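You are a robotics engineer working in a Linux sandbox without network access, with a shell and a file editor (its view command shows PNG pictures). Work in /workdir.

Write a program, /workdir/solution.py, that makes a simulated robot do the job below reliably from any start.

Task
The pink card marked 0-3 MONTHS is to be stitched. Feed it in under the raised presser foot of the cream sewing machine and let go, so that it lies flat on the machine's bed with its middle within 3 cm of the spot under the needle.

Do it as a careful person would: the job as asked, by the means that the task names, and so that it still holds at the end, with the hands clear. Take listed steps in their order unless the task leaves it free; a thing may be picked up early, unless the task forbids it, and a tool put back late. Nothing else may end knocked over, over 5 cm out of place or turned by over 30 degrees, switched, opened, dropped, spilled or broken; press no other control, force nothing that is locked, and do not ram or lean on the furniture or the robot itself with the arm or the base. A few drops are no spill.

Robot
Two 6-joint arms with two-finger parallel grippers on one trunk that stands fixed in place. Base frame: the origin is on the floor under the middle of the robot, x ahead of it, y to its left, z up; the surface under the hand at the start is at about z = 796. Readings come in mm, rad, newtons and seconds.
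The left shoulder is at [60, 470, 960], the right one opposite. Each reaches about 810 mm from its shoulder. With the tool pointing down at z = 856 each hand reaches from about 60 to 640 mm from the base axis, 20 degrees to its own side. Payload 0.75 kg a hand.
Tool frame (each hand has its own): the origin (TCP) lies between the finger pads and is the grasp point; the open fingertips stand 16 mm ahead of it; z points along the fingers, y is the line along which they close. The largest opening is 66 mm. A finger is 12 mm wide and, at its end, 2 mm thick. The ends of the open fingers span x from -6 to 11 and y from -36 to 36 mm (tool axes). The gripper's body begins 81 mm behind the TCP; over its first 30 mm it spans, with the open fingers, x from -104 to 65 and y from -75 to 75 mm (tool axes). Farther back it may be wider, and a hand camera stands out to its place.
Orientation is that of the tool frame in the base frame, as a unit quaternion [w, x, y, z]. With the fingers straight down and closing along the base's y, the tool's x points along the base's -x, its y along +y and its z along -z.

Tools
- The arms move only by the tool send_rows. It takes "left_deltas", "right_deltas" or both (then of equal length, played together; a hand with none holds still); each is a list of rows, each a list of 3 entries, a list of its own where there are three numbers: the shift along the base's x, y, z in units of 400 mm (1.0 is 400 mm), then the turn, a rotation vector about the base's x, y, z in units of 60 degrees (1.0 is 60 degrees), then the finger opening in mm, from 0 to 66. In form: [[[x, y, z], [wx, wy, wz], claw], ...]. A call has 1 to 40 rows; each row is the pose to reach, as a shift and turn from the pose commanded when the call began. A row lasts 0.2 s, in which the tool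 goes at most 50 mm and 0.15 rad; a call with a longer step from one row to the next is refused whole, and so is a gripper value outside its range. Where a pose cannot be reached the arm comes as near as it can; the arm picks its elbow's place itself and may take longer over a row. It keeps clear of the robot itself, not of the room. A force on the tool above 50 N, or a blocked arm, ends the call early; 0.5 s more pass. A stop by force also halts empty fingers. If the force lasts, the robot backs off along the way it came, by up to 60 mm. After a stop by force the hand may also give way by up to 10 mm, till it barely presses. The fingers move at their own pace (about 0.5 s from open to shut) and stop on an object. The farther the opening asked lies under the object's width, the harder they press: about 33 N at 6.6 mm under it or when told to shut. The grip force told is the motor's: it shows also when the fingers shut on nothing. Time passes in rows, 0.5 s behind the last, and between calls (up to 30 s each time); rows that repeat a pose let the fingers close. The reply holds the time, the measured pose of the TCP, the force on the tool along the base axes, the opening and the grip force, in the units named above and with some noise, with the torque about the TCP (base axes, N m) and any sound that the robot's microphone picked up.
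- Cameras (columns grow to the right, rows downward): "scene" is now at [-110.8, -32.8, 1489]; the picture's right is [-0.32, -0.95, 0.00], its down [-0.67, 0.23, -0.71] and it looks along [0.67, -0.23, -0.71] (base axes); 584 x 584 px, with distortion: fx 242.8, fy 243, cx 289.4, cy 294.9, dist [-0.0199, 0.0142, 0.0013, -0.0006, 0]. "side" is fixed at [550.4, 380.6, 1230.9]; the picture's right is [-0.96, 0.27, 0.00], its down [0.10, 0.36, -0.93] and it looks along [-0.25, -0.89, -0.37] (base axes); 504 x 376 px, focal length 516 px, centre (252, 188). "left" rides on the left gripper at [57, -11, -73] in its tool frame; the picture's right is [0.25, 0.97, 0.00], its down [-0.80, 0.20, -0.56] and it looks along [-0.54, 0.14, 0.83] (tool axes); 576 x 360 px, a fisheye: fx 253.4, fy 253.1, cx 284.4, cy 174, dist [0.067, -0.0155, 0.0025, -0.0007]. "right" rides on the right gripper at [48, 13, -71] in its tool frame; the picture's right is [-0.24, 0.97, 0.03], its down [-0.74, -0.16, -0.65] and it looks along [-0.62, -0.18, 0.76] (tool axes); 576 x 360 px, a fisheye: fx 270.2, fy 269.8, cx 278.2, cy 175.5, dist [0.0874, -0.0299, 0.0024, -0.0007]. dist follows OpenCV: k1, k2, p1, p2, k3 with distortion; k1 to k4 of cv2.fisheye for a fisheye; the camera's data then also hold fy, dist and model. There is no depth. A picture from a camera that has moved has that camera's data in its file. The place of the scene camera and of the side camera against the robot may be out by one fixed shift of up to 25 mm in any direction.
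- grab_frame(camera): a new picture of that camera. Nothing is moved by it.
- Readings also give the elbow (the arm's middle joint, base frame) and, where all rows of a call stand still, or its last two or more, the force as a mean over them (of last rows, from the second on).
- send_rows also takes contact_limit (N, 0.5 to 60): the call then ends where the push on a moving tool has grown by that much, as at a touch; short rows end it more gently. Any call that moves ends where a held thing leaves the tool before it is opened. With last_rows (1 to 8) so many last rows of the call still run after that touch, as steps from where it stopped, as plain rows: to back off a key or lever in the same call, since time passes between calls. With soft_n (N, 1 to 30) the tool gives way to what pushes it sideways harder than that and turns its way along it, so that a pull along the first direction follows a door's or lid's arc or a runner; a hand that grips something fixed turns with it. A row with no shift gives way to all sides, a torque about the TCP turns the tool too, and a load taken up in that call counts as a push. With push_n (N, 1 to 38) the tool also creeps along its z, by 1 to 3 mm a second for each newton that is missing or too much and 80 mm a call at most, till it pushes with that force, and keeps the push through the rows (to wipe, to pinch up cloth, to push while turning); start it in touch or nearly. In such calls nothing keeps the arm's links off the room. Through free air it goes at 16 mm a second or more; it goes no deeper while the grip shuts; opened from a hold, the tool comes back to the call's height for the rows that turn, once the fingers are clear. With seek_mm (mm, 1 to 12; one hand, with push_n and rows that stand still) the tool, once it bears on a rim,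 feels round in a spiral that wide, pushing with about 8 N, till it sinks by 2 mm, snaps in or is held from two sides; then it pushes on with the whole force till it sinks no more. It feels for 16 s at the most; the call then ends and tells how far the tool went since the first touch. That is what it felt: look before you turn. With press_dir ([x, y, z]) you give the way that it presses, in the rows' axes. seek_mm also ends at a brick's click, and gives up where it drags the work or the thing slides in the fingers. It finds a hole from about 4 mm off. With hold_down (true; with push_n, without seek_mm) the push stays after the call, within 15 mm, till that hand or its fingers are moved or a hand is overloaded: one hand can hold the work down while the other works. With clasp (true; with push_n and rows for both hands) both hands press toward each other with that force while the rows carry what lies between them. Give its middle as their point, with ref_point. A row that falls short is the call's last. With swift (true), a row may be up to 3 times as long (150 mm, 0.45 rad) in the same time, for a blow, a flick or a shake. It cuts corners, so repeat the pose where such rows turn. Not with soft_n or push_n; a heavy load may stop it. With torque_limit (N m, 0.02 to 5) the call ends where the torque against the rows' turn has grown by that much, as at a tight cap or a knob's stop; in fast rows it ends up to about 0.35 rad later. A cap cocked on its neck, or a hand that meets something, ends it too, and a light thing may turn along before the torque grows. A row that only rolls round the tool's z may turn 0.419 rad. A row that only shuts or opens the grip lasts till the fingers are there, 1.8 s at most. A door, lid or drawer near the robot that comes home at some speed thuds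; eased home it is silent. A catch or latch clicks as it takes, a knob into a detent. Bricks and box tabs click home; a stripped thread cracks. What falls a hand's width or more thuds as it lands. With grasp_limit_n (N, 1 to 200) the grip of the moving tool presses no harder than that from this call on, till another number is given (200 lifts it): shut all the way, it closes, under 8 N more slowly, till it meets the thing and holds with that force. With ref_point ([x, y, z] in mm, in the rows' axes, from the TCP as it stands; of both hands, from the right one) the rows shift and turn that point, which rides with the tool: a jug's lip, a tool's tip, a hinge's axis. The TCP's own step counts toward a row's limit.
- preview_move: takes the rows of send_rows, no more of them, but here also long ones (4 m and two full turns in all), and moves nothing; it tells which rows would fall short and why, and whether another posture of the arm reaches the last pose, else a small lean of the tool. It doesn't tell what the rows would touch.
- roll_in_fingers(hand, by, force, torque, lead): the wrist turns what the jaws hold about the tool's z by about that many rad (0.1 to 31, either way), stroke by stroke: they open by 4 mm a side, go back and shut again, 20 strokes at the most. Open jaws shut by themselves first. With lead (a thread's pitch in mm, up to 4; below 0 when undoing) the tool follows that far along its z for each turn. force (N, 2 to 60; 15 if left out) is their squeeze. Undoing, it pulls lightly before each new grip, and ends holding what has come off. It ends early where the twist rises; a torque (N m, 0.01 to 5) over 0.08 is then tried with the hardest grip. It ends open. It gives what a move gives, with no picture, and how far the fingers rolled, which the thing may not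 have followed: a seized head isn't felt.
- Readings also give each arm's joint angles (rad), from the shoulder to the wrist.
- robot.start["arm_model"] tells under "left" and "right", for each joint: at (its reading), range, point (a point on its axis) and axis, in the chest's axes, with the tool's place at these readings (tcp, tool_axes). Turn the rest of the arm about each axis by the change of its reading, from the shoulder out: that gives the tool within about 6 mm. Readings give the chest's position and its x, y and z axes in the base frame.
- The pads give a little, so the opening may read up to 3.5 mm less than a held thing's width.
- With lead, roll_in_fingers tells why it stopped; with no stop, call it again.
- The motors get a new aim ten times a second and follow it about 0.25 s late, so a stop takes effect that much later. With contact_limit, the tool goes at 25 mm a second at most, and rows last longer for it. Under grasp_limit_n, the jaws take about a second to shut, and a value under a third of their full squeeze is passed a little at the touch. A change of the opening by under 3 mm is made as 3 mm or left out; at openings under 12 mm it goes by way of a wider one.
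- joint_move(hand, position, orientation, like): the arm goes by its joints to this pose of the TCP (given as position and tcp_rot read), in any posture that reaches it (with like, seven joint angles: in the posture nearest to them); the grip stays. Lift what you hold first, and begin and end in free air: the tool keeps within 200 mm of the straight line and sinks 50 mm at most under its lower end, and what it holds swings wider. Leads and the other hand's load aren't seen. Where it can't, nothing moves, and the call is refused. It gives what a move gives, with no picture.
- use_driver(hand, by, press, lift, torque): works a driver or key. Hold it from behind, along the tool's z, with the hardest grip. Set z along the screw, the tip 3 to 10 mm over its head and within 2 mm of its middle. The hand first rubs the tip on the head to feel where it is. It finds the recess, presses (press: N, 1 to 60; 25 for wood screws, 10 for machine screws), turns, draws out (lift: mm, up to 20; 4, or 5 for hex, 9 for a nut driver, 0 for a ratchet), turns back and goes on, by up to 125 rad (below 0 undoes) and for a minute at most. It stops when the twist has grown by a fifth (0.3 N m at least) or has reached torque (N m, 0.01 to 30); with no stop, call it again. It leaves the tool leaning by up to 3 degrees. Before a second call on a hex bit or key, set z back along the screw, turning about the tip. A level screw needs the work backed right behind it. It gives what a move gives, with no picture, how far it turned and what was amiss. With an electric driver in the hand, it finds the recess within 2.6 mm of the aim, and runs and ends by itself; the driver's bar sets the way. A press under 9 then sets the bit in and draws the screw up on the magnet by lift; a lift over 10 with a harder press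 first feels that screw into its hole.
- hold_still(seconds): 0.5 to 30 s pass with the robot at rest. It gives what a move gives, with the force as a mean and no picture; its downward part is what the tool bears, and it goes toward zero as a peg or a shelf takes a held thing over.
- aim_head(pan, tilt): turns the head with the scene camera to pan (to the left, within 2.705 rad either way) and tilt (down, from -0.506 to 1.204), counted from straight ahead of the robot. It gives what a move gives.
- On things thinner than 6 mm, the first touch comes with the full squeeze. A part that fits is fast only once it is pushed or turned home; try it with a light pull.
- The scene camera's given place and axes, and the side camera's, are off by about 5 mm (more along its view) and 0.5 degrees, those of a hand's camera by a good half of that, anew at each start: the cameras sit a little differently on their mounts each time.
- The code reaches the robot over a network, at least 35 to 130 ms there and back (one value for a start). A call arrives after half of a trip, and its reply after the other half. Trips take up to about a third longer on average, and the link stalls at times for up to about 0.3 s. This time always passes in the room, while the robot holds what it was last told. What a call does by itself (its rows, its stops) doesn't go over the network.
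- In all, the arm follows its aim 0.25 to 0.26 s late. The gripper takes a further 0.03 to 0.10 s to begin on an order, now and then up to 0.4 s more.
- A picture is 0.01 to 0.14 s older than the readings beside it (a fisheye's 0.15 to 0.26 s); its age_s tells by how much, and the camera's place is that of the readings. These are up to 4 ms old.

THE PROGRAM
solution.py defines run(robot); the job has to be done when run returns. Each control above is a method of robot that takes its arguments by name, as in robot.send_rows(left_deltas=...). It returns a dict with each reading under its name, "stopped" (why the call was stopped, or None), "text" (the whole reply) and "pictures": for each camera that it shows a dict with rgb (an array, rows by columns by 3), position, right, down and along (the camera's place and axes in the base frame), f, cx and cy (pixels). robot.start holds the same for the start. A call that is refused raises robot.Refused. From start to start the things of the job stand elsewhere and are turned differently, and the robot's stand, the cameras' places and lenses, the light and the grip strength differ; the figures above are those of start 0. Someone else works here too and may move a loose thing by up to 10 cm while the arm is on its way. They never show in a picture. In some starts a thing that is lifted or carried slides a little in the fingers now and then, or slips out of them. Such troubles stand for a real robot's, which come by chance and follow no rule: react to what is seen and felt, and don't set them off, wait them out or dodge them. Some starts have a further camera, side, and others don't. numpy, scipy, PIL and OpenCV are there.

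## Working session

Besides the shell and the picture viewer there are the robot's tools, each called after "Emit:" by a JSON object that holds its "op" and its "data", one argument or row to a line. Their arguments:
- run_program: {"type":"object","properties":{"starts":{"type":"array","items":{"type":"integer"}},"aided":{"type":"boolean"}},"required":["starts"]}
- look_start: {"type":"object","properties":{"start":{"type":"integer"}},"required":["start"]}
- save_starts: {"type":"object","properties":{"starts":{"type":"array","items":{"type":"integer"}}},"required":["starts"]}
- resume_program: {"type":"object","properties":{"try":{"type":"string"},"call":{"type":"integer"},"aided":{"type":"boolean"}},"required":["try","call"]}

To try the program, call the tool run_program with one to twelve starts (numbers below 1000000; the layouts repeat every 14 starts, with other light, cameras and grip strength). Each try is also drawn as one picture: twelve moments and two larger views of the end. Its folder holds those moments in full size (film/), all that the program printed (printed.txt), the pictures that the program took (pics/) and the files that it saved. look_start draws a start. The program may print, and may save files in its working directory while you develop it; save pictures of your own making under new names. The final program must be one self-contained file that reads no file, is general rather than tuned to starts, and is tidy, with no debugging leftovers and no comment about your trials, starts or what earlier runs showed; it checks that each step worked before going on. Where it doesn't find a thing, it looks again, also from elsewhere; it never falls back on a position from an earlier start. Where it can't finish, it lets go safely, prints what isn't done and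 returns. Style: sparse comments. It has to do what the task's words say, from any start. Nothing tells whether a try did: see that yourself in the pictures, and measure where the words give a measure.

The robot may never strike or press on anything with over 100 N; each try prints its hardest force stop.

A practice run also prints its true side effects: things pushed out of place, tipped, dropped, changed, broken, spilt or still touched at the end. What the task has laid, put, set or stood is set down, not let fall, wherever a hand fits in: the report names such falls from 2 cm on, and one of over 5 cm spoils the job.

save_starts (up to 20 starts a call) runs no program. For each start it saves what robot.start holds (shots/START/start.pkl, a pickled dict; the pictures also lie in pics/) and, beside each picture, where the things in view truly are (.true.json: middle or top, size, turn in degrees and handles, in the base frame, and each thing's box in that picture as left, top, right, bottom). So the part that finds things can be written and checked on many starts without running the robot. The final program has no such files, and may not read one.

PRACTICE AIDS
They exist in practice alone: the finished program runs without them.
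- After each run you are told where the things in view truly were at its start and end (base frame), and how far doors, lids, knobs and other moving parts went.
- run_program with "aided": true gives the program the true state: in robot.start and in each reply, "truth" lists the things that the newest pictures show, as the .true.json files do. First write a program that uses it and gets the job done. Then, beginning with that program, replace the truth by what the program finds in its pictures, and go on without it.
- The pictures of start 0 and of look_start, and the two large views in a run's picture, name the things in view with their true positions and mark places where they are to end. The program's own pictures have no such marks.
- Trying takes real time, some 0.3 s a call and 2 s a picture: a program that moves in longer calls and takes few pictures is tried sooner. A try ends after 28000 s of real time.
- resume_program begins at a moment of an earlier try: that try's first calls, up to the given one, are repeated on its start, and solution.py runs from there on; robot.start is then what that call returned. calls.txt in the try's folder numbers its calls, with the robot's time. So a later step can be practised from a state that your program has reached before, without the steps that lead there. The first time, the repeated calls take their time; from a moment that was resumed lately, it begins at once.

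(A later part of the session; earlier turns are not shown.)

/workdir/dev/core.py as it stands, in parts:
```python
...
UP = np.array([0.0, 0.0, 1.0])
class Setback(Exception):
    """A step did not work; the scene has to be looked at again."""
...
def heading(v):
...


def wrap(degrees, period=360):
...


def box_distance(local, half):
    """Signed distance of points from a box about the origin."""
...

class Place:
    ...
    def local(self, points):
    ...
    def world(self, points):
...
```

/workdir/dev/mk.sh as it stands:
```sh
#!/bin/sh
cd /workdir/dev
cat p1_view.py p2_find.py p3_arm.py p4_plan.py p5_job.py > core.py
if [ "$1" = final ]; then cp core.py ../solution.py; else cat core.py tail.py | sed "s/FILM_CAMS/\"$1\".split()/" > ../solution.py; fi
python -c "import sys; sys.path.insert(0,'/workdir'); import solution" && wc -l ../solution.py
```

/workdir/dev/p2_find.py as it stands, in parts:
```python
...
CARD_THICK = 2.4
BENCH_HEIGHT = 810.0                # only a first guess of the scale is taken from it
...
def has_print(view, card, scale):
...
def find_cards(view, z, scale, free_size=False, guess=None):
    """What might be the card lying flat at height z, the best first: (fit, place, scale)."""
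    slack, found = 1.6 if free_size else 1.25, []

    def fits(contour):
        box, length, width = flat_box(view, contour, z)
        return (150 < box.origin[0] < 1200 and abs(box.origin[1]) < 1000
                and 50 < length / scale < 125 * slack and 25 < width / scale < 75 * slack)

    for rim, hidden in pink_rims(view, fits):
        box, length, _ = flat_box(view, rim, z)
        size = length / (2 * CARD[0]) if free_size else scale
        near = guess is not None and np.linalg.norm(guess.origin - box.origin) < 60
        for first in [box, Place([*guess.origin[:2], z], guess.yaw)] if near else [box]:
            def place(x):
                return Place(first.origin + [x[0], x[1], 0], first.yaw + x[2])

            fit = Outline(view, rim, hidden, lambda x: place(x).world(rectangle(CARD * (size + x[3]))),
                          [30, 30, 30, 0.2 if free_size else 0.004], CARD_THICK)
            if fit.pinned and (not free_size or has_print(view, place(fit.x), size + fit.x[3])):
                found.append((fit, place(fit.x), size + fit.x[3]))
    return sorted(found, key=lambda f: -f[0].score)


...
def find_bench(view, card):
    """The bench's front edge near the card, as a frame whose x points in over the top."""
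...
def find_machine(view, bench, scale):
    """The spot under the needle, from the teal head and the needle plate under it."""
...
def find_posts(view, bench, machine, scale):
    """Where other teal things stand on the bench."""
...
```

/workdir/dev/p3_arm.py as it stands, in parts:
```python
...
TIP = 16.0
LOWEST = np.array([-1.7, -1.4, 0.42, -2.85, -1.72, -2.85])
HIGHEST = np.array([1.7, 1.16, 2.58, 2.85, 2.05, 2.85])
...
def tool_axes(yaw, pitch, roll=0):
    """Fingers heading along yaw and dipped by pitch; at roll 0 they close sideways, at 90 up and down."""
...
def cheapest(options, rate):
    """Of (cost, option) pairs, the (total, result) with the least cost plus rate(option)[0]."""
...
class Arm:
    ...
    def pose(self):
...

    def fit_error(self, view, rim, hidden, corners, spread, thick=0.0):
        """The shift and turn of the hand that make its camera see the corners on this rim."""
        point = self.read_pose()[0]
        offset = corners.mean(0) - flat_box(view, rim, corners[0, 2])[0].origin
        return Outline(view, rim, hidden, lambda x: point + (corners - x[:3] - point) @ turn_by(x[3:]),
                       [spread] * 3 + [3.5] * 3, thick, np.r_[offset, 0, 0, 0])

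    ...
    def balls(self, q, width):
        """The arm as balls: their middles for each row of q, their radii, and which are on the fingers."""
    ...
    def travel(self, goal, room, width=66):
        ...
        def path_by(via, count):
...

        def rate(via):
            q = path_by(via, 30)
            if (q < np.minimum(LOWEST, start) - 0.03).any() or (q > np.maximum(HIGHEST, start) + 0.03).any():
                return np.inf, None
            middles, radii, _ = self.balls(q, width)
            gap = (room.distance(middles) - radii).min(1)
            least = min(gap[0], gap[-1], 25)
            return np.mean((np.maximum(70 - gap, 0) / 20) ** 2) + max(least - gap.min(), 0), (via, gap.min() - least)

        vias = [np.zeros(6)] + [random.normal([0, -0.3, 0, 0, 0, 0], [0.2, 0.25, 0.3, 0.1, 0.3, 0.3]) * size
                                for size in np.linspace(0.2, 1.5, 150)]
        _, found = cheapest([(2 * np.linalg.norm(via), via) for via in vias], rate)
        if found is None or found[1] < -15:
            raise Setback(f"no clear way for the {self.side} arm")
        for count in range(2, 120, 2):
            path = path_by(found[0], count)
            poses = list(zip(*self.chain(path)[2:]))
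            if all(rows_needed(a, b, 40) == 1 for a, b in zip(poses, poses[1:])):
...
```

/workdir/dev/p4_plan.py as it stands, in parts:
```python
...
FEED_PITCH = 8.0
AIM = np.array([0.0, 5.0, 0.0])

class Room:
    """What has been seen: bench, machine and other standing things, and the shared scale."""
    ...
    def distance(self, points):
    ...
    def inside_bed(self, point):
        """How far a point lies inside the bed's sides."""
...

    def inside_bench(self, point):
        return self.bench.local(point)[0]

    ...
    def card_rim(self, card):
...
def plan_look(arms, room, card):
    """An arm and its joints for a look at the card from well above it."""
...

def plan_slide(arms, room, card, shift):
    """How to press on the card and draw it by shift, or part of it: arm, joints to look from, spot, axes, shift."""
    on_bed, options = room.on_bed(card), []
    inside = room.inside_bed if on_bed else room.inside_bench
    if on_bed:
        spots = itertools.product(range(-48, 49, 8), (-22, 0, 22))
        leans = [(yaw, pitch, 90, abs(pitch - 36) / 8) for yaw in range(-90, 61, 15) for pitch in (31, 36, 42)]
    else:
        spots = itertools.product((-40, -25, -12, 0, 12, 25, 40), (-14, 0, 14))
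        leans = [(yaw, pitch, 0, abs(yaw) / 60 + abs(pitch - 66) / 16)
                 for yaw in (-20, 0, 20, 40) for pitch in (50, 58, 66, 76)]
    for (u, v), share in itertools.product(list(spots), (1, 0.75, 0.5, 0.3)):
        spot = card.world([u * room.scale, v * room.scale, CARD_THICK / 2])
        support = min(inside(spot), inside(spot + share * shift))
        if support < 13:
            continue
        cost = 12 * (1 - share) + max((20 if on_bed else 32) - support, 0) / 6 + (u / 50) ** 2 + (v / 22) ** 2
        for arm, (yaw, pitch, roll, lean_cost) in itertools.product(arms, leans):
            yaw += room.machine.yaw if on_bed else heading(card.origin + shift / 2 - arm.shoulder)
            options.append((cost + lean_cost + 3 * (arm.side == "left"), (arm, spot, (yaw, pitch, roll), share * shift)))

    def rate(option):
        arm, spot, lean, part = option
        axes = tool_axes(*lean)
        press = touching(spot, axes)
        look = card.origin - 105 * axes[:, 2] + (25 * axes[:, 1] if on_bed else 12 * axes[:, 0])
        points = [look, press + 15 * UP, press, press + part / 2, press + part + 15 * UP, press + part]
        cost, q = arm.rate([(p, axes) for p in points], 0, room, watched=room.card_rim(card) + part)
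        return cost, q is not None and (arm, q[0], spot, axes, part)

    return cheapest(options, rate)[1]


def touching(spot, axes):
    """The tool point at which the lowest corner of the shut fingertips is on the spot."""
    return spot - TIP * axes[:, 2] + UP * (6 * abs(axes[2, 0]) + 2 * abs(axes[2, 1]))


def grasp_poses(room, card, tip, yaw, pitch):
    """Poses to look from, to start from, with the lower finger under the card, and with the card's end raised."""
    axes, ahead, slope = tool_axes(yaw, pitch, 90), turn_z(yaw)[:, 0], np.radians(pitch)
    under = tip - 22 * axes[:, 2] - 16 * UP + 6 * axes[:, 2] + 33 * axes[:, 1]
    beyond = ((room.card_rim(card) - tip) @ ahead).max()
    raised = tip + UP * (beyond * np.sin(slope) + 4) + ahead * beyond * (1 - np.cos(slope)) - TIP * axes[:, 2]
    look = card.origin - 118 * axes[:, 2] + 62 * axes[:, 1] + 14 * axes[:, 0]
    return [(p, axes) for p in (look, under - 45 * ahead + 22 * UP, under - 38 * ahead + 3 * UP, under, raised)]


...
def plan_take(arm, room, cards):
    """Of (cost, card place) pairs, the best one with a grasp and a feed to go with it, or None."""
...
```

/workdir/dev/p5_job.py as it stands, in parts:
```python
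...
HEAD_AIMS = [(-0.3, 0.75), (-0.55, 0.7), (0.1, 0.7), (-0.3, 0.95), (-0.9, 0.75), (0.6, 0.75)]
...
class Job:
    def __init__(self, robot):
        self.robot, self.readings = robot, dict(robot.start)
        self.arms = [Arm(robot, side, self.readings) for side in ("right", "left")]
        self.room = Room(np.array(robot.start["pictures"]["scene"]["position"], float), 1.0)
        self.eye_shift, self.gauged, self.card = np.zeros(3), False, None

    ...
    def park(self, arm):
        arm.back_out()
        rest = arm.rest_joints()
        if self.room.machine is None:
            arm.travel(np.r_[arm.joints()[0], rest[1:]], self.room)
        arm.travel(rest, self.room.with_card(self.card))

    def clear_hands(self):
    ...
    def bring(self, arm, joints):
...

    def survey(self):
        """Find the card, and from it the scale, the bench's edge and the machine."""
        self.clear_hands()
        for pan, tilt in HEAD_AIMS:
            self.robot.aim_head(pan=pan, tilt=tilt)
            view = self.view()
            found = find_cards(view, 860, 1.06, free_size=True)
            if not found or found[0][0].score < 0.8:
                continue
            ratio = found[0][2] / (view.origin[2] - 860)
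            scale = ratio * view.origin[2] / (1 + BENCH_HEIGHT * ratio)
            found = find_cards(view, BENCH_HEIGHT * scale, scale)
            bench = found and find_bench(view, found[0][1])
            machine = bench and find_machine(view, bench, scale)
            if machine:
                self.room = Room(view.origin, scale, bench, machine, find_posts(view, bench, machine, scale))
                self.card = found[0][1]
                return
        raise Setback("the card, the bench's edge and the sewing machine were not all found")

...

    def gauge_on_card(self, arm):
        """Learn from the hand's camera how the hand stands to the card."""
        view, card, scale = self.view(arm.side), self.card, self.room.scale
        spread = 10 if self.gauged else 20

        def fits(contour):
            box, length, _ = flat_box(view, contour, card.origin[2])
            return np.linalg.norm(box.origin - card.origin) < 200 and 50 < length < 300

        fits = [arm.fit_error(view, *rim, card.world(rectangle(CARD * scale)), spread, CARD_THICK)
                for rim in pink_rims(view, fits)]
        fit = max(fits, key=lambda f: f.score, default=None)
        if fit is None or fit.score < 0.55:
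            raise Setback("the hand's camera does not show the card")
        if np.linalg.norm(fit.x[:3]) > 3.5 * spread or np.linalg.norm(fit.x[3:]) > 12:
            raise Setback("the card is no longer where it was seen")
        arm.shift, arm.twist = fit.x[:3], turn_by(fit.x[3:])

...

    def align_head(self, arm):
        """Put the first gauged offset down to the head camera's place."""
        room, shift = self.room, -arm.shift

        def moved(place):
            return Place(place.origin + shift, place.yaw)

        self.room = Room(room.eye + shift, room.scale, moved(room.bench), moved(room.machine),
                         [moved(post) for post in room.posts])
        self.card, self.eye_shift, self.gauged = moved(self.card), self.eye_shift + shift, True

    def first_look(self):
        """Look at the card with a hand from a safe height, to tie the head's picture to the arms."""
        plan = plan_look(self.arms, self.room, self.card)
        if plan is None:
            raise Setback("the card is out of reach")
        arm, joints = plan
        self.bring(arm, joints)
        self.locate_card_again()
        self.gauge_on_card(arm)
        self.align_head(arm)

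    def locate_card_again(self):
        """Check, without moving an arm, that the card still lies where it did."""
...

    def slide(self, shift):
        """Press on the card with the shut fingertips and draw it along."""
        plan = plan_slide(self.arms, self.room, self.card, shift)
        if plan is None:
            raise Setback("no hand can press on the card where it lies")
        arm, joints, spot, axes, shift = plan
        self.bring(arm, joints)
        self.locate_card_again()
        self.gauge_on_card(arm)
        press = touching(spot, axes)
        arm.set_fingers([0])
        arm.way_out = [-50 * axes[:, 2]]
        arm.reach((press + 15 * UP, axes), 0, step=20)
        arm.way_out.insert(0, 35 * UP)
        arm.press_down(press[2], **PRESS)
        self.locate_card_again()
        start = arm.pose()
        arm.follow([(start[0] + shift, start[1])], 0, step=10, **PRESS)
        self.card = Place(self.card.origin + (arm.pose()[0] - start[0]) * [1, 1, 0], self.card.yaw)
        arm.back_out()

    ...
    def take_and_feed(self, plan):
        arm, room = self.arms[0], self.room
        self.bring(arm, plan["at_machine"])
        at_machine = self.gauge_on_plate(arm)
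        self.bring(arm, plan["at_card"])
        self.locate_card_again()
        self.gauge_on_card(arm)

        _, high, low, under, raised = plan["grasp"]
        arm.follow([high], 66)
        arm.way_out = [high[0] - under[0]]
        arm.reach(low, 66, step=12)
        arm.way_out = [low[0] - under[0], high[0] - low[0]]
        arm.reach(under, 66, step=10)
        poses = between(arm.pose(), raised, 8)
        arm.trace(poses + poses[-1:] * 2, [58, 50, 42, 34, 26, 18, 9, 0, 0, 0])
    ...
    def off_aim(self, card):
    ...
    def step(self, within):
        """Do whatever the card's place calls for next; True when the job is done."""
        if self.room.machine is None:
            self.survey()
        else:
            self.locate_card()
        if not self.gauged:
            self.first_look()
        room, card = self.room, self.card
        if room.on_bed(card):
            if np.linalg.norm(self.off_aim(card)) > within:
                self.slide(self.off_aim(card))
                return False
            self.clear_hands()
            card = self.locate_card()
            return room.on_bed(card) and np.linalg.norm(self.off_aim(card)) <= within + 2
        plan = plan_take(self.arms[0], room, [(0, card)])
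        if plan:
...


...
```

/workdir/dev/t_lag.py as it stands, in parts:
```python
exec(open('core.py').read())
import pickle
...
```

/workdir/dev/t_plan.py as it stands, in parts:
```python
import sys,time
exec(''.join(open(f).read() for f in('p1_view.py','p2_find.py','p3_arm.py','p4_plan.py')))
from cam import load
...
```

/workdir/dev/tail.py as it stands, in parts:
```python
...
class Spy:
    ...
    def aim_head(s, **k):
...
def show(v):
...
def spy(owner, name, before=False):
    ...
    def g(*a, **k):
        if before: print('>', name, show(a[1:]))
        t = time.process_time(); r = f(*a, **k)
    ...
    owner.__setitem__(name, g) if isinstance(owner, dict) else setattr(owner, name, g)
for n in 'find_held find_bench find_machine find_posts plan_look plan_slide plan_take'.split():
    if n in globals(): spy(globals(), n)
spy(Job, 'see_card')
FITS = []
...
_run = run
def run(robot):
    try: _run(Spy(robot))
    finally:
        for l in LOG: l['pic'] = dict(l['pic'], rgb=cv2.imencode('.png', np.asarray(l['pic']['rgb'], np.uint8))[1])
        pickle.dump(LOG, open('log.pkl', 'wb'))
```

View /workdir/m1.png

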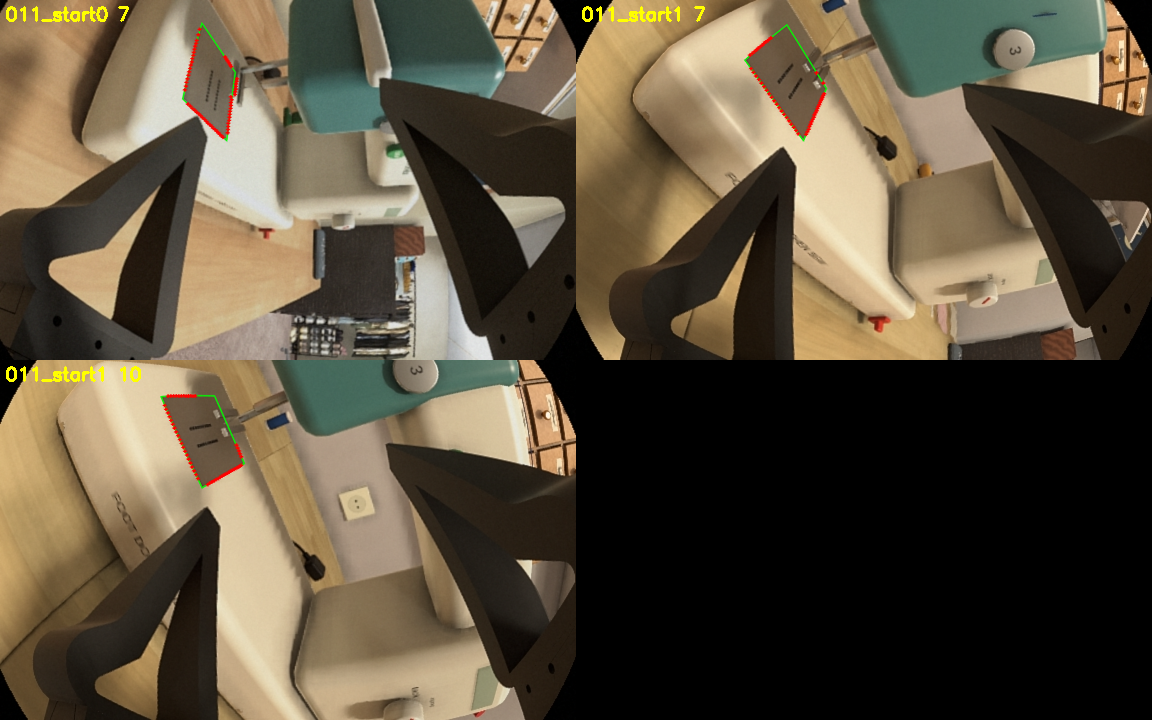

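```bash
cd /workdir/dev; python - <<'E'
p=open('p3_arm.py').read()
a=p.index("        def rate(via):"); b=p.index("        vias = [")
p=p[:a]+'''        ends = self.balls(np.array([start, goal]), width)[0]
        bulge = 0.15 * np.linalg.norm(ends[1] - ends[0], axis=1).max() * np.sin(np.linspace(0, np.pi, 31))

        def rate(via):
            q = path_by(via, 30)
            if (q < np.minimum(LOWEST, start) - 0.03).any() or (q > np.maximum(HIGHEST, start) + 0.03).any():
                return np.inf, None
            middles, radii, _ = self.balls(q, width)
            gap = (room.distance(middles) - radii).min(1)
            wanted = np.minimum(np.linspace(gap[0], gap[-1], 31) + bulge, 70)
            spare = gap.min() - min(gap[0], gap[-1], 25)
            return np.mean((np.maximum(wanted - gap, 0) / 18) ** 2) - min(spare, 0), (via, spare)

'''+p[b:]
open('p3_arm.py','w').write(p)

p=open('p4_plan.py').read()
p=p.replace("AIM = np.array([0.0, 5.0, 0.0])","AIM = np.array([0.0, 8.0, 0.0])")
a=p.index("def plan_slide("); b=p.index("def grasp_poses(")
p=p[:a]+'''def plan_slide(arms, room, card, shift):
    """How to press on the card and draw it by shift, or part of it: arm, joints to look from, spot, axes, shift."""
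    on_bed, options = room.on_bed(card), []
    inside = room.inside_bed if on_bed else room.inside_bench
    if on_bed:
        spots = itertools.product(range(-48, 49, 6), (-22, -11, 0, 11, 22))
        leans = [(yaw, pitch, abs(pitch - 40) / 8) for yaw in range(-90, 61, 15) for pitch in (30, 35, 40, 46)]
    else:
        spots = itertools.product((-40, -25, -12, 0, 12, 25, 40), (-14, 0, 14))
        leans = [(yaw, pitch, abs(yaw) / 60 + abs(pitch - 66) / 16)
                 for yaw in (-20, 0, 20, 40) for pitch in (35, 42, 50, 58, 66, 76)]
    for (u, v), share in itertools.product(list(spots), (1, 0.85, 0.7, 0.5, 0.3)):
        spot = card.world([u * room.scale, v * room.scale, CARD_THICK / 2])
        support = min(inside(spot), inside(spot + share * shift))
        to_foot = room.from_foot(np.linspace(spot, spot + share * shift, 5)).min()
        if support < 13 or to_foot < 12:
            continue
        cost = 12 * (1 - share) + (u / 50) ** 2 + (v / 22) ** 2
        cost += max((20 if on_bed else 32) - support, 0) / 6 + max(22 - to_foot, 0) / 4
        for arm, (yaw, pitch, lean_cost) in itertools.product(arms, leans):
            yaw += room.machine.yaw if on_bed else heading(card.origin + shift / 2 - arm.shoulder)
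            options.append((cost + lean_cost + 3 * (arm.side == "left"), (arm, spot, yaw, pitch, share * shift)))

    def rate(option):
        arm, spot, yaw, pitch, part = option
        axes, looking = tool_axes(yaw, pitch), tool_axes(yaw, max(pitch, 48))
        look = (spot + looking @ [0, 0, -120]) if on_bed else (card.origin + looking @ [12, 0, -110])
        press = touching(spot, axes)
        points = [press + 15 * UP, press, press + part / 2, press + part + 20 * UP, press + part]
        cost, q = arm.rate([(look, looking)] + [(p, axes) for p in points], 0, room, watched=room.card_rim(card) + part)
        return cost, q is not None and (arm, q[0], spot, axes, part)

    return cheapest(options, rate)[1]


def touching(spot, axes):
    """The tool point at which the lowest corner of the shut fingertips is on the spot."""
    return spot - axes @ [6, 0, TIP]


'''+p[b:]
p=p.replace('''    def inside_bench(''','''    def from_foot(self, points):
        """How far points lie from the presser foot, seen from above."""
        return box_distance(self.machine.local(points)[:, :2] / self.scale - [4.5, 0], [17.5, 10]) * self.scale

    def inside_bench(''')
open('p4_plan.py','w').write(p)

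p=open('p5_job.py').read()
a=p.index("    def survey("); b=p.index("    def gauge_on_card(")
p=p[:a]+'''    def map_room(self, view, z, scale):
        """Find the card at height z, and with it the bench's edge and the machine; True if all are there."""
        cards = [card for fit, card, _ in find_cards(view, z, scale) if fit.score > 0.75 and has_print(view, card, scale)]
        bench = cards and find_bench(view, cards[0])
        machine = bench and find_machine(view, bench, scale)
        if machine:
            self.room = Room(view.origin, scale, bench, machine, find_posts(view, bench, machine, scale))
            self.card = cards[0]
        return bool(machine)

    def survey(self):
        """Map the room with the head, then tie that map to the arms by a hand's look at the card."""
        for pan, tilt in HEAD_AIMS:
            self.robot.aim_head(pan=pan, tilt=tilt)
            view = self.view()
            found = find_cards(view, 860, 1.06, free_size=True)
            if found:
                ratio = found[0][2] / (view.origin[2] - 860)
                scale = ratio * view.origin[2] / (1 + BENCH_HEIGHT * ratio)
                if self.map_room(view, BENCH_HEIGHT * scale, scale):
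                    break
        else:
            raise Setback("the card, the bench's edge and the sewing machine were not all found")
        plan = plan_look(self.arms, self.room, self.card)
        if plan is None:
            raise Setback("the card is out of reach")
        arm, joints = plan
        self.look_at_card(arm, joints)
        shift, z, scale = reconcile(view.origin, self.card.origin, scale, -arm.shift, self.card.origin - arm.camera())
        if not self.map_room(view.moved(shift), z, scale):
            raise Setback("the head's and the hand's pictures do not agree")
        self.eye_shift, self.surveyed = self.eye_shift + shift, True

    def see_cards(self):
        """Where the head sees the card lie flat, on the bench or on the bed: (score, place), the best first."""
        view, room, options = self.view(), self.room, []
        for frame in (room.bench, room.machine):
            for fit, card, _ in find_cards(view, frame.origin[2] + CARD_THICK / 2, room.scale, guess=self.card):
                expected = frame is room.machine or np.linalg.norm(card.origin - self.card.origin) < 130
                if (room.inside_bed(card.origin) > -8) == (frame is room.machine):
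                    if fit.score > 0.4 if expected else fit.score > 0.85 and has_print(view, card, room.scale):
                        options.append((fit.score, card))
        return sorted(options, key=lambda option: -option[0])

    def locate_card(self):
        cards = self.see_cards()
        if not cards:
            raise Setback("the card is not seen lying flat on the bench or the bed")
        self.card = cards[0][1]

    def check_card(self):
        """Make sure that the card has not been moved; False if the head cannot see it just now."""
        cards = self.see_cards()
        stays = [score for score, card in cards if np.linalg.norm(card.origin - self.card.origin) < 11
                 and abs(wrap(card.yaw - self.card.yaw, 180)) < 12]
        if cards and max(stays, default=0) < cards[0][0] - 0.15:
            self.card = cards[0][1]
            raise Setback("the card has been moved")
        return bool(cards)

    def look_at_card(self, arm, joints):
        self.bring(arm, joints)
        self.gauge_on_card(arm)
        self.check_card()

'''+p[b:]
a=p.index("    def align_head("); b=p.index("    def slide(")
p=p[:a]+p[b:]
p=p.replace("self.gauged","self.surveyed")
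p=p.replace('''        self.bring(arm, joints)
        self.locate_card_again()
        self.gauge_on_card(arm)
''','''        self.look_at_card(arm, joints)
''')
p=p.replace('''        self.bring(arm, plan["at_card"])
        self.locate_card_again()
        self.gauge_on_card(arm)
''','''        self.look_at_card(arm, plan["at_card"])
''')
p=p.replace("        self.locate_card_again()\n","        self.check_card()\n")
a=p.index("        if self.room.machine is None:\n            self.survey()"); b=p.index("        plan = plan_take(self.arms[0], room, [(0, card)])")
p=p[:a]+'''        self.clear_hands()
        if self.surveyed:
            self.locate_card()
        else:
            self.survey()
        room, card = self.room, self.card
        if room.on_bed(card):
            if np.linalg.norm(self.off_aim(card)) <= within:
                return True
            self.slide(self.off_aim(card))
            return False
'''+p[b:]
open('p5_job.py','w').write(p)

p=open('p2_find.py').read()
p+='''

def reconcile(eye, card, scale, offset, sight):
    """Weigh the head's place of the card against a hand's, which is off by offset and was seen along sight.

    Gives the shift of the head's camera, the card's height and the scale."""
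    def place(x):
        return card + x[:3] + x[3] * (card - eye)

    def errors(x):
        return np.r_[x[:3] / 13, (place(x) - card - offset - x[4] * sight) / 9, (x[4] - x[3]) / 0.025,
                     (place(x)[2] - BENCH_HEIGHT * scale * (1 + x[4])) / 9]

    x = least_squares(errors, np.zeros(5)).x
    return x[:3], place(x)[2], scale * (1 + x[4])
'''
p=p.replace("0.2 if free_size else 0.004","0.2 if free_size else 0.006")
open('p2_find.py','w').write(p)
p=open('p3_arm.py').read()
p=p.replace('''    def fit_error(''','''    def camera(self):
        point, axes = self.pose()
        return point + axes @ [52, 0, -72]

    def fit_error(''')
open('p3_arm.py','w').write(p)
p=open('tail.py').read()
p=p.replace("spy(Job, 'see_card')","""_sc = Job.see_cards
def see_cards(s):
    r = _sc(s); print('  see', len(r), show([(float(a), b) for a, b in r[:1]])); return r
Job.see_cards = see_cards""").replace("'find_held ","'reconcile find_held ")
p=p.replace("if before: print('>', name, show(a[1:]))","if before: print('>', name, show(a[1:])[:60])")
open('tail.py','w').write(p)
p=open('t_plan.py').read()
p=p.replace("""exec(''.join(open(f).read() for f in('p1_view.py','p2_find.py','p3_arm.py','p4_plan.py')))""","exec(open('core.py').read())")
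open('t_plan.py','w').write(p)
E
./mk.sh ""; python t_plan.py 0 1 2 3 4 5 6 7 8 9 10 11 12 13
```

```text
1222 ../solution.py
0 shift [-27. 190.] ('r', (59, 66), 192) grasp (70, 26) 15 [ 12. -33.] feed (-30, -90) 15 [-0.2 -0.5  1.7] [ 1.5 -1.4  1. ] [('r', (-15, 30), [-29.0, -9.0], 26)] 0.9 0.1 1.7
1 shift [-151.   -0.] ('r', (22, 50), 151) grasp (20, 10) 27 [35. -1.] feed (20, 0) 23 [ 0.3 -0.9  1.5] [-0.9 -0.6  2.2] [('r', (15, 30), [-52.0, -3.0], 20), ('r', (30, 30), [-57.0, 8.0], 20)] 1.7 0.4 1.8
2 shift [-202.  190.] ('r', (51, 58), 277) grasp (70, 26) 26 [ 22. -29.] feed (-40, -90) 16 [-0.2 -0.5  1.7] [ 1.7 -1.5  0.9] [('r', (30, 30), [-37.0, -5.0], 24)] 1.0 0.3 1.1
3 shift [-46.   0.] ('r', (44, 66), 46) grasp (-10, 10) 32 [36.  6.] feed (-30, 0) 29 [-1.2  1.6 -2.3] [-1.6  1.3 -2.6] [('r', (0, 30), [-56.0, -1.0], 23), ('r', (0, 30), [-58.0, 8.0], 23)] 1.4 0.1 4.1
4 shift [-106.    0.] ('l', (-56, 58), 106) grasp (50, 26) 24 [ 30. -19.] feed (0, 0) 19 [ 0.4 -0.5  1.3] [ 0.8 -1.   1.2] [('r', (0, 30), [-54.0, -10.0], 29), ('r', (0, 30), [-43.0, 28.0], 12)] 2.4 1.0 5.7
5 shift [-124.    0.] ('l', (-49, 66), 124) grasp (30, 10) 24 [ 31. -18.] feed (10, 0) 28 [ 1.2 -0.9  0.8] [ 1.1 -0.7  0.7] [('r', (15, 30), [-58.0, 13.0], 23), ('r', (15, 30), [-58.0, 8.0], 23)] 0.7 0.2 3.0
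6 shift [-121.   -0.] ('l', (-63, 66), 121) grasp (40, 15) 48 [ 36. -16.] feed (0, 0) 32 [ 1.4 -1.   0.7] [ 1.5 -1.2  0.5] [('l', (-60, 30), [-62.0, 54.0], 46)] 0.4 0.5 2.2
7 shift [-187.   -0.] ('r', (46, 50), 187) grasp (0, 10) 34 [37. -0.] feed (-30, 0) 29 [-1.4  1.5 -2.5] [-1.5  1.4 -2.7] [('r', (0, 30), [-61.0, 1.0], 25), ('r', (0, 30), [-60.0, 0.0], 25)] 1.1 0.1 4.4
8 shift [-37.   0.] ('r', (57, 66), 37) grasp (70, 33) 20 [ 22. -29.] feed (10, 0) 16 [-0.8 -0.4  2.1] [ 0.8 -1.1  1.3] [('r', (0, 30), [-48.0, -28.0], 22), ('r', (0, 30), [-49.0, 33.0], 22)] 1.1 0.1 6.5
9 shift [-174.    0.] ('r', (25, 66), 174) grasp (-20, 20) 27 [31. 11.] feed (-30, 0) 22 [-1.3  1.3 -2.3] [-1.8  1.1 -2.3] [('r', (30, 30), [-56.0, -12.0], 20), ('r', (30, 30), [-54.0, -9.0], 20)] 2.5 0.1 4.0
10 shift [-174.   -0.] ('r', (37, 66), 174) grasp (40, 15) 50 [ 36. -16.] feed (0, 0) 32 [ 1.4 -1.   0.7] [ 1.5 -1.1  0.5] [('r', (15, 30), [-60.0, 3.0], 23), ('r', (15, 30), [-60.0, 6.0], 23)] 0.8 0.1 5.1
11 shift [-203.   -0.] ('r', (49, 66), 203) grasp (70, 20) 27 [ 23. -31.] feed (30, 0) 27 [ 1.1  1.7 -0.7] [ 1.5  1.4 -0.4] [('r', (-75, 30), [-56.0, 49.0], 46)] 2.2 0.1 2.6
12 shift [-35.   0.] ('r', (56, 66), 35) grasp (70, 20) 28 [ 22. -29.] feed (30, 0) 18 [-0.6 -0.7  1.9] [-0.1 -0.8  1.6] [('r', (15, 30), [-56.0, 36.0], 28), ('r', (15, 30), [-47.0, 23.0], 12)] 1.3 0.1 4.8
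13 shift [-147.    0.] ('r', (66, 50), 147) grasp (0, 20) 24 [ 33. -11.] feed (20, 0) 20 [ 1.3 -1.   1. ] [-0.8 -0.9  2. ] [('r', (30, 30), [-57.0, -11.0], 26), ('r', (30, 30), [-47.0, -17.0], 11)] 3.6 0.4 3.1
```

```bash
cd /workdir/dev; sed -i 's/cost = 12 \* (1 - share)/cost = 18 * (1 - share)/' p4_plan.py; python - <<'E'
p=open('tail.py').read()
p=p.replace('''def run(robot):
    try: _run(Spy(robot))
    finally:
''','''def run(robot):
    import sys, io, contextlib
    buf = io.StringIO()
    try:
        with contextlib.redirect_stdout(buf): _run(Spy(robot))
    finally:
        open('trace.txt', 'w').write(buf.getvalue())
        print(' '.join(l.split()[1] if l[0] == '>' else l for l in buf.getvalue().split('\\n') if l and l[0] != ' ' and not l.startswith('> step')))
''')
open('tail.py','w').write(p)
E
./mk.sh ""
```

```text
1227 ../solution.py
```

Emit:
{"op": "run_program", "data": {
  "starts": [1,2,3,4],
  "aided": true
}}

```text
start 1: the program ran to its end; ended at 260 s after 141 calls; force stops 0; side effects: none; picture: runs/012_start1/film.png
truly, at the start (base frame, mm): store card middle [760.0, -286.0, 840.0], turned 175.0 degrees; sewing machine bed top [803.0, -512.0, 907.0], turned -95.0 degrees; sewing machine sew button middle [761.0, -556.0, 1054.0], slid to -0.0 (shut 0.0, open 3.0)
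truly, at the end (base frame, mm): store card middle [759.0, -484.0, 908.0], turned 174.0 degrees; sewing machine bed top [803.0, -512.0, 907.0], turned -95.0 degrees
truly, parts that move: sewing machine sew button slides from 0 (shut) to 3 (open) mm: -0 at the start, -0 to -0 on the way, -0 at the end; sewing machine foot lever turns from 0 (shut) to 50 (open) degrees: 0.1 at the start, 0.1 to 0.1 on the way, 0.1 at the end; sewing machine needle bar slides from 0 (shut) to 26 (open) mm: 1 at the start, 1 to 1.4 on the way, 1.3 at the end; sewing machine presser foot slides from 0 (shut) to 22 (open) mm: 0 at the start, 0 to 0 on the way, 0 at the end; fabric shaver power switch slides from 0 (shut) to 14 (open) mm: -0 at the start, -0 to -0 on the way, -0 at the end; sewing machine stitch dial turns from 0 (shut) to 120 (open) degrees: 0 at the start, 0 to 0 on the way, 0 at the end; belt punch ram slides from 0 (shut) to 37 (open) mm: -0 at the start, -0 to -0 on the way, -0 at the end; belt punch lever turns from 0 (shut) to 32 (open) degrees: -0 at the start, -0 to -0 on the way, -0 at the end
slide slide take_and_feed slide slide slide slide slide slide slide Not done: the card does not lie under the needle.

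start 2: the program ran to its end; ended at 323 s after 143 calls; force stops 0; side effects: none; picture: runs/012_start2/film.png
truly, at the start (base frame, mm): store card middle [517.0, -226.0, 807.0], turned 173.0 degrees; sewing machine bed top [490.0, -482.0, 871.0], turned -97.0 degrees; sewing machine foot lever middle [483.0, -415.0, 992.0], turned to 0.1 degrees (shut 0.0, open 50.0); sewing machine sew button middle [448.0, -524.0, 1013.0], slid to -0.0 (shut 0.0, open 3.0); sewing machine presser foot middle [503.0, -465.0, 912.0], slid to 0.0 (shut 0.0, open 21.0); blue bib middle [481.0, 314.0, 806.0], its own corners [[554.0, 375.0, 806.0], [435.0, 392.0, 806.0], [412.0, 256.0, 806.0], [530.0, 239.0, 807.0]], 100% lying open; sewing machine middle [488.0, -576.0, 951.0], turned -97.0 degrees; hook rail second hook middle [597.0, 723.0, 1017.0], turned to 42.0 degrees (shut 0.0, open 42.0); hook rail first hook middle [540.0, 762.0, 1031.0], turned to 0.0 degrees (shut 0.0, open 42.0); yarn winder crank middle [640.0, 329.0, 861.0], turned to -0.0 degrees (shut 0.0, open 360.0); sewing machine stitch dial middle [397.0, -689.0, 955.0], turned to 0.0 degrees (shut 0.0, open 120.0); yarn winder cone middle [732.0, 343.0, 891.0], turned to -0.0 degrees (shut 0.0, open 360.0); fabric shaver power switch middle [594.0, -179.0, 885.0], slid to -0.0 (shut 0.0, open 13.0); denim patch middle [459.0, 129.0, 807.0], its own corners [[525.0, 177.0, 806.0], [415.0, 191.0, 810.0], [394.0, 84.0, 806.0], [504.0, 68.0, 806.0]], 100% lying open; fabric shaver middle [615.0, -193.0, 868.0], turned -124.0 degrees; sewing machine power switch middle [384.0, -714.0, 832.0], slid to -0.0 (shut 0.0, open 13.0)
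truly, at the end (base frame, mm): store card middle [494.0, -431.0, 872.0], turned 69.0 degrees; sewing machine bed top [490.0, -482.0, 871.0], turned -97.0 degrees; sewing machine sew button middle [448.0, -524.0, 1013.0], slid to -0.0 (shut 0.0, open 3.0); sewing machine stitch dial middle [397.0, -689.0, 955.0], turned to 0.0 degrees (shut 0.0, open 120.0); sewing machine hand wheel middle [465.0, -764.0, 1006.0], turned to 0.0 degrees (shut 0.0, open 360.0); hook rail first hook middle [540.0, 762.0, 1031.0], turned to 0.0 degrees (shut 0.0, open 42.0); sewing machine middle [488.0, -576.0, 951.0], turned -97.0 degrees; sewing machine foot lever middle [483.0, -415.0, 992.0], turned to 0.1 degrees (shut 0.0, open 50.0); hook rail second hook middle [597.0, 723.0, 1017.0], turned to 42.0 degrees (shut 0.0, open 42.0); sewing machine power switch middle [384.0, -714.0, 832.0], slid to -0.0 (shut 0.0, open 13.0)
truly, parts that move: sewing machine foot lever turns from 0 (shut) to 50 (open) degrees: 0.1 at the start, 0.1 to 0.1 on the way, 0.1 at the end; sewing machine sew button slides from 0 (shut) to 3 (open) mm: -0 at the start, -0 to -0 on the way, -0 at the end; sewing machine presser foot slides from 0 (shut) to 21 (open) mm: 0 at the start, 0 to 0 on the way, 0 at the end; hook rail second hook turns from 0 (shut) to 42 (open) degrees: 42 at the start, 42 to 42 on the way, 42 at the end; hook rail first hook turns from 0 (shut) to 42 (open) degrees: 0 at the start, 0 to 0 on the way, 0 at the end; yarn winder crank turns from 0 (shut) to 360 (open) degrees: -0 at the start, -0 to -0 on the way, -0 at the end; sewing machine stitch dial turns from 0 (shut) to 120 (open) degrees: 0 at the start, 0 to 0 on the way, 0 at the end; yarn winder cone turns from 0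 (shut) to 360 (open) degrees: -0 at the start, -0 to -0 on the way, -0 at the end
slide slide slide take_and_feed slide slide slide slide slide slide Not done: the card does not lie under the needle.

start 3: the program ran to its end; ended at 292 s after 144 calls; force stops 0; side effects: none; picture: runs/012_start3/film.png
truly, at the start (base frame, mm): store card middle [375.0, -211.0, 909.0], turned 178.0 degrees; sewing machine bed top [555.0, -430.0, 981.0], turned -92.0 degrees; blue bib middle [467.0, 459.0, 908.0], its own corners [[542.0, 534.0, 908.0], [408.0, 541.0, 908.0], [395.0, 387.0, 908.0], [529.0, 380.0, 909.0]], 100% lying open; sewing machine sew button middle [513.0, -481.0, 1140.0], slid to -0.0 (shut 0.0, open 3.0); sewing machine foot lever middle [541.0, -356.0, 1117.0], turned to 0.1 degrees (shut 0.0, open 50.0); sewing machine needle bar middle [554.0, -409.0, 1053.0], slid to 1.0 (shut 0.0, open 28.0); yarn winder crank middle [643.0, 492.0, 970.0], turned to -0.0 degrees (shut 0.0, open 360.0); sewing machine presser foot middle [569.0, -410.0, 1027.0], slid to 0.0 (shut 0.0, open 24.0); denim patch middle [460.0, 250.0, 909.0], its own corners [[529.0, 310.0, 908.0], [406.0, 315.0, 913.0], [392.0, 193.0, 908.0], [516.0, 186.0, 908.0]], 100% lying open; sewing machine middle [562.0, -535.0, 1071.0], turned -92.0 degrees; sewing machine stitch dial middle [472.0, -671.0, 1075.0], turned to 0.0 degrees (shut 0.0, open 120.0); yarn winder cone middle [744.0, 516.0, 1003.0], turned to -0.0 degrees (shut 0.0, open 360.0); sewing machine power switch middle [459.0, -699.0, 937.0], slid to -0.0 (shut 0.0, open 15.0); fabric shaver power switch middle [639.0, -210.0, 996.0], slid to -0.0 (shut 0.0, open 15.0); bag strap middle [738.0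, 323.0, 909.0], turned 178.0 degrees
truly, at the end (base frame, mm): store card middle [512.0, -442.0, 982.0], turned -179.0 degrees; sewing machine bed top [555.0, -430.0, 981.0], turned -92.0 degrees; sewing machine stitch dial middle [472.0, -671.0, 1075.0], turned to 0.0 degrees (shut 0.0, open 120.0); sewing machine sew button middle [513.0, -481.0, 1140.0], slid to -0.0 (shut 0.0, open 3.0); sewing machine hand wheel middle [555.0, -748.0, 1132.0], turned to -0.0 degrees (shut 0.0, open 360.0); sewing machine power switch middle [459.0, -699.0, 937.0], slid to -0.0 (shut 0.0, open 15.0); sewing machine middle [562.0, -535.0, 1071.0], turned -92.0 degrees; sewing machine foot lever middle [541.0, -356.0, 1117.0], turned to 0.1 degrees (shut 0.0, open 50.0); sewing machine needle bar middle [554.0, -409.0, 1053.0], slid to 1.5 (shut 0.0, open 28.0); blue bib middle [467.0, 459.0, 908.0], its own corners [[542.0, 534.0, 908.0], [408.0, 541.0, 908.0], [395.0, 387.0, 908.0], [529.0, 380.0, 909.0]], 100% lying open
truly, parts that move: sewing machine sew button slides from 0 (shut) to 3 (open) mm: -0 at the start, -0 to -0 on the way, -0 at the end; sewing machine foot lever turns from 0 (shut) to 50 (open) degrees: 0.1 at the start, 0.1 to 0.1 on the way, 0.1 at the end; sewing machine needle bar slides from 0 (shut) to 28 (open) mm: 1 at the start, 1 to 1.6 on the way, 1.5 at the end; yarn winder crank turns from 0 (shut) to 360 (open) degrees: -0 at the start, -0 to -0 on the way, -0 at the end; sewing machine presser foot slides from 0 (shut) to 24 (open) mm: 0 at the start, 0 to 0 on the way, 0 at the end; sewing machine stitch dial turns from 0 (shut) to 120 (open) degrees: 0 at the start, 0 to 0 on the way, 0 at the end; yarn winder cone turns from 0 (shut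) to 360 (open) degrees: -0 at the start, -0 to -0 on the way, -0 at the end; sewing machine power switch slides from 0 (shut) to 15 (open) mm: -0 at the start, -0 to -0 on the way, -0 at the end
slide take_and_feed slide slide slide slide slide slide slide slide Not done: the card does not lie under the needle.

start 4: the program ran to its end; ended at 264 s after 111 calls; force stops 0; side effects: none; picture: runs/012_start4/film.png
truly, at the start (base frame, mm): store card middle [458.0, 41.0, 804.0], turned -175.0 degrees; sewing machine bed top [584.0, -266.0, 868.0], turned -85.0 degrees; sewing machine foot lever middle [564.0, -202.0, 988.0], turned to 0.1 degrees (shut 0.0, open 50.0); sewing machine sew button middle [553.0, -315.0, 1009.0], slid to -0.0 (shut 0.0, open 3.0); sewing machine needle bar middle [581.0, -248.0, 932.0], slid to 1.0 (shut 0.0, open 25.0); denim patch middle [427.0, 322.0, 804.0], its own corners [[482.0, 382.0, 804.0], [372.0, 374.0, 807.0], [374.0, 265.0, 804.0], [484.0, 273.0, 804.0]], 100% lying open; sewing machine presser foot middle [594.0, -246.0, 909.0], slid to 0.0 (shut 0.0, open 21.0); bobbin middle [602.0, 120.0, 808.0], turned -156.0 degrees; bobbin middle [611.0, 75.0, 808.0], turned -151.0 degrees; fabric shaver power switch middle [633.0, -24.0, 881.0], slid to -0.0 (shut 0.0, open 13.0); belt punch lever middle [662.0, 253.0, 1019.0], turned to -0.0 degrees (shut 0.0, open 32.0); fabric shaver middle [652.0, -7.0, 865.0], turned -49.0 degrees; sewing machine middle [602.0, -357.0, 948.0], turned -85.0 degrees; belt punch ram middle [689.0, 256.0, 940.0], slid to -0.0 (shut 0.0, open 35.0); sewing machine stitch dial middle [537.0, -486.0, 951.0], turned to 0.0 degrees (shut 0.0, open 120.0); bobbin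 middle [711.0, 60.0, 808.0], turned 141.0 degrees
truly, at the end (base frame, mm): store card middle [541.0, -241.0, 869.0], turned 146.0 degrees; sewing machine bed top [584.0, -266.0, 868.0], turned -85.0 degrees; sewing machine stitch dial middle [537.0, -486.0, 951.0], turned to 0.0 degrees (shut 0.0, open 120.0)
truly, parts that move: sewing machine foot lever turns from 0 (shut) to 50 (open) degrees: 0.1 at the start, 0.1 to 0.1 on the way, 0.1 at the end; sewing machine sew button slides from 0 (shut) to 3 (open) mm: -0 at the start, -0 to -0 on the way, -0 at the end; sewing machine needle bar slides from 0 (shut) to 25 (open) mm: 1 at the start, 1 to 1.1 on the way, 1.1 at the end; sewing machine presser foot slides from 0 (shut) to 21 (open) mm: 0 at the start, 0 to 0 on the way, 0 at the end; fabric shaver power switch slides from 0 (shut) to 13 (open) mm: -0 at the start, -0 to -0 on the way, -0 at the end; belt punch lever turns from 0 (shut) to 32 (open) degrees: -0 at the start, -0 to -0 on the way, -0 at the end; belt punch ram slides from 0 (shut) to 35 (open) mm: -0 at the start, -0 to -0 on the way, -0 at the end; sewing machine stitch dial turns from 0 (shut) to 120 (open) degrees: 0 at the start, 0 to 0 on the way, 0 at the end
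slide slide Setback: the card has been moved. slide Setback: the card has been moved. slide take_and_feed slide Setback: the card has been moved. slide Setback: the card has been moved. slide Setback: the card has been moved. slide Setback: the card has been moved. slide Setback: the card has been moved. Not done: the card does not lie under the needle.
```

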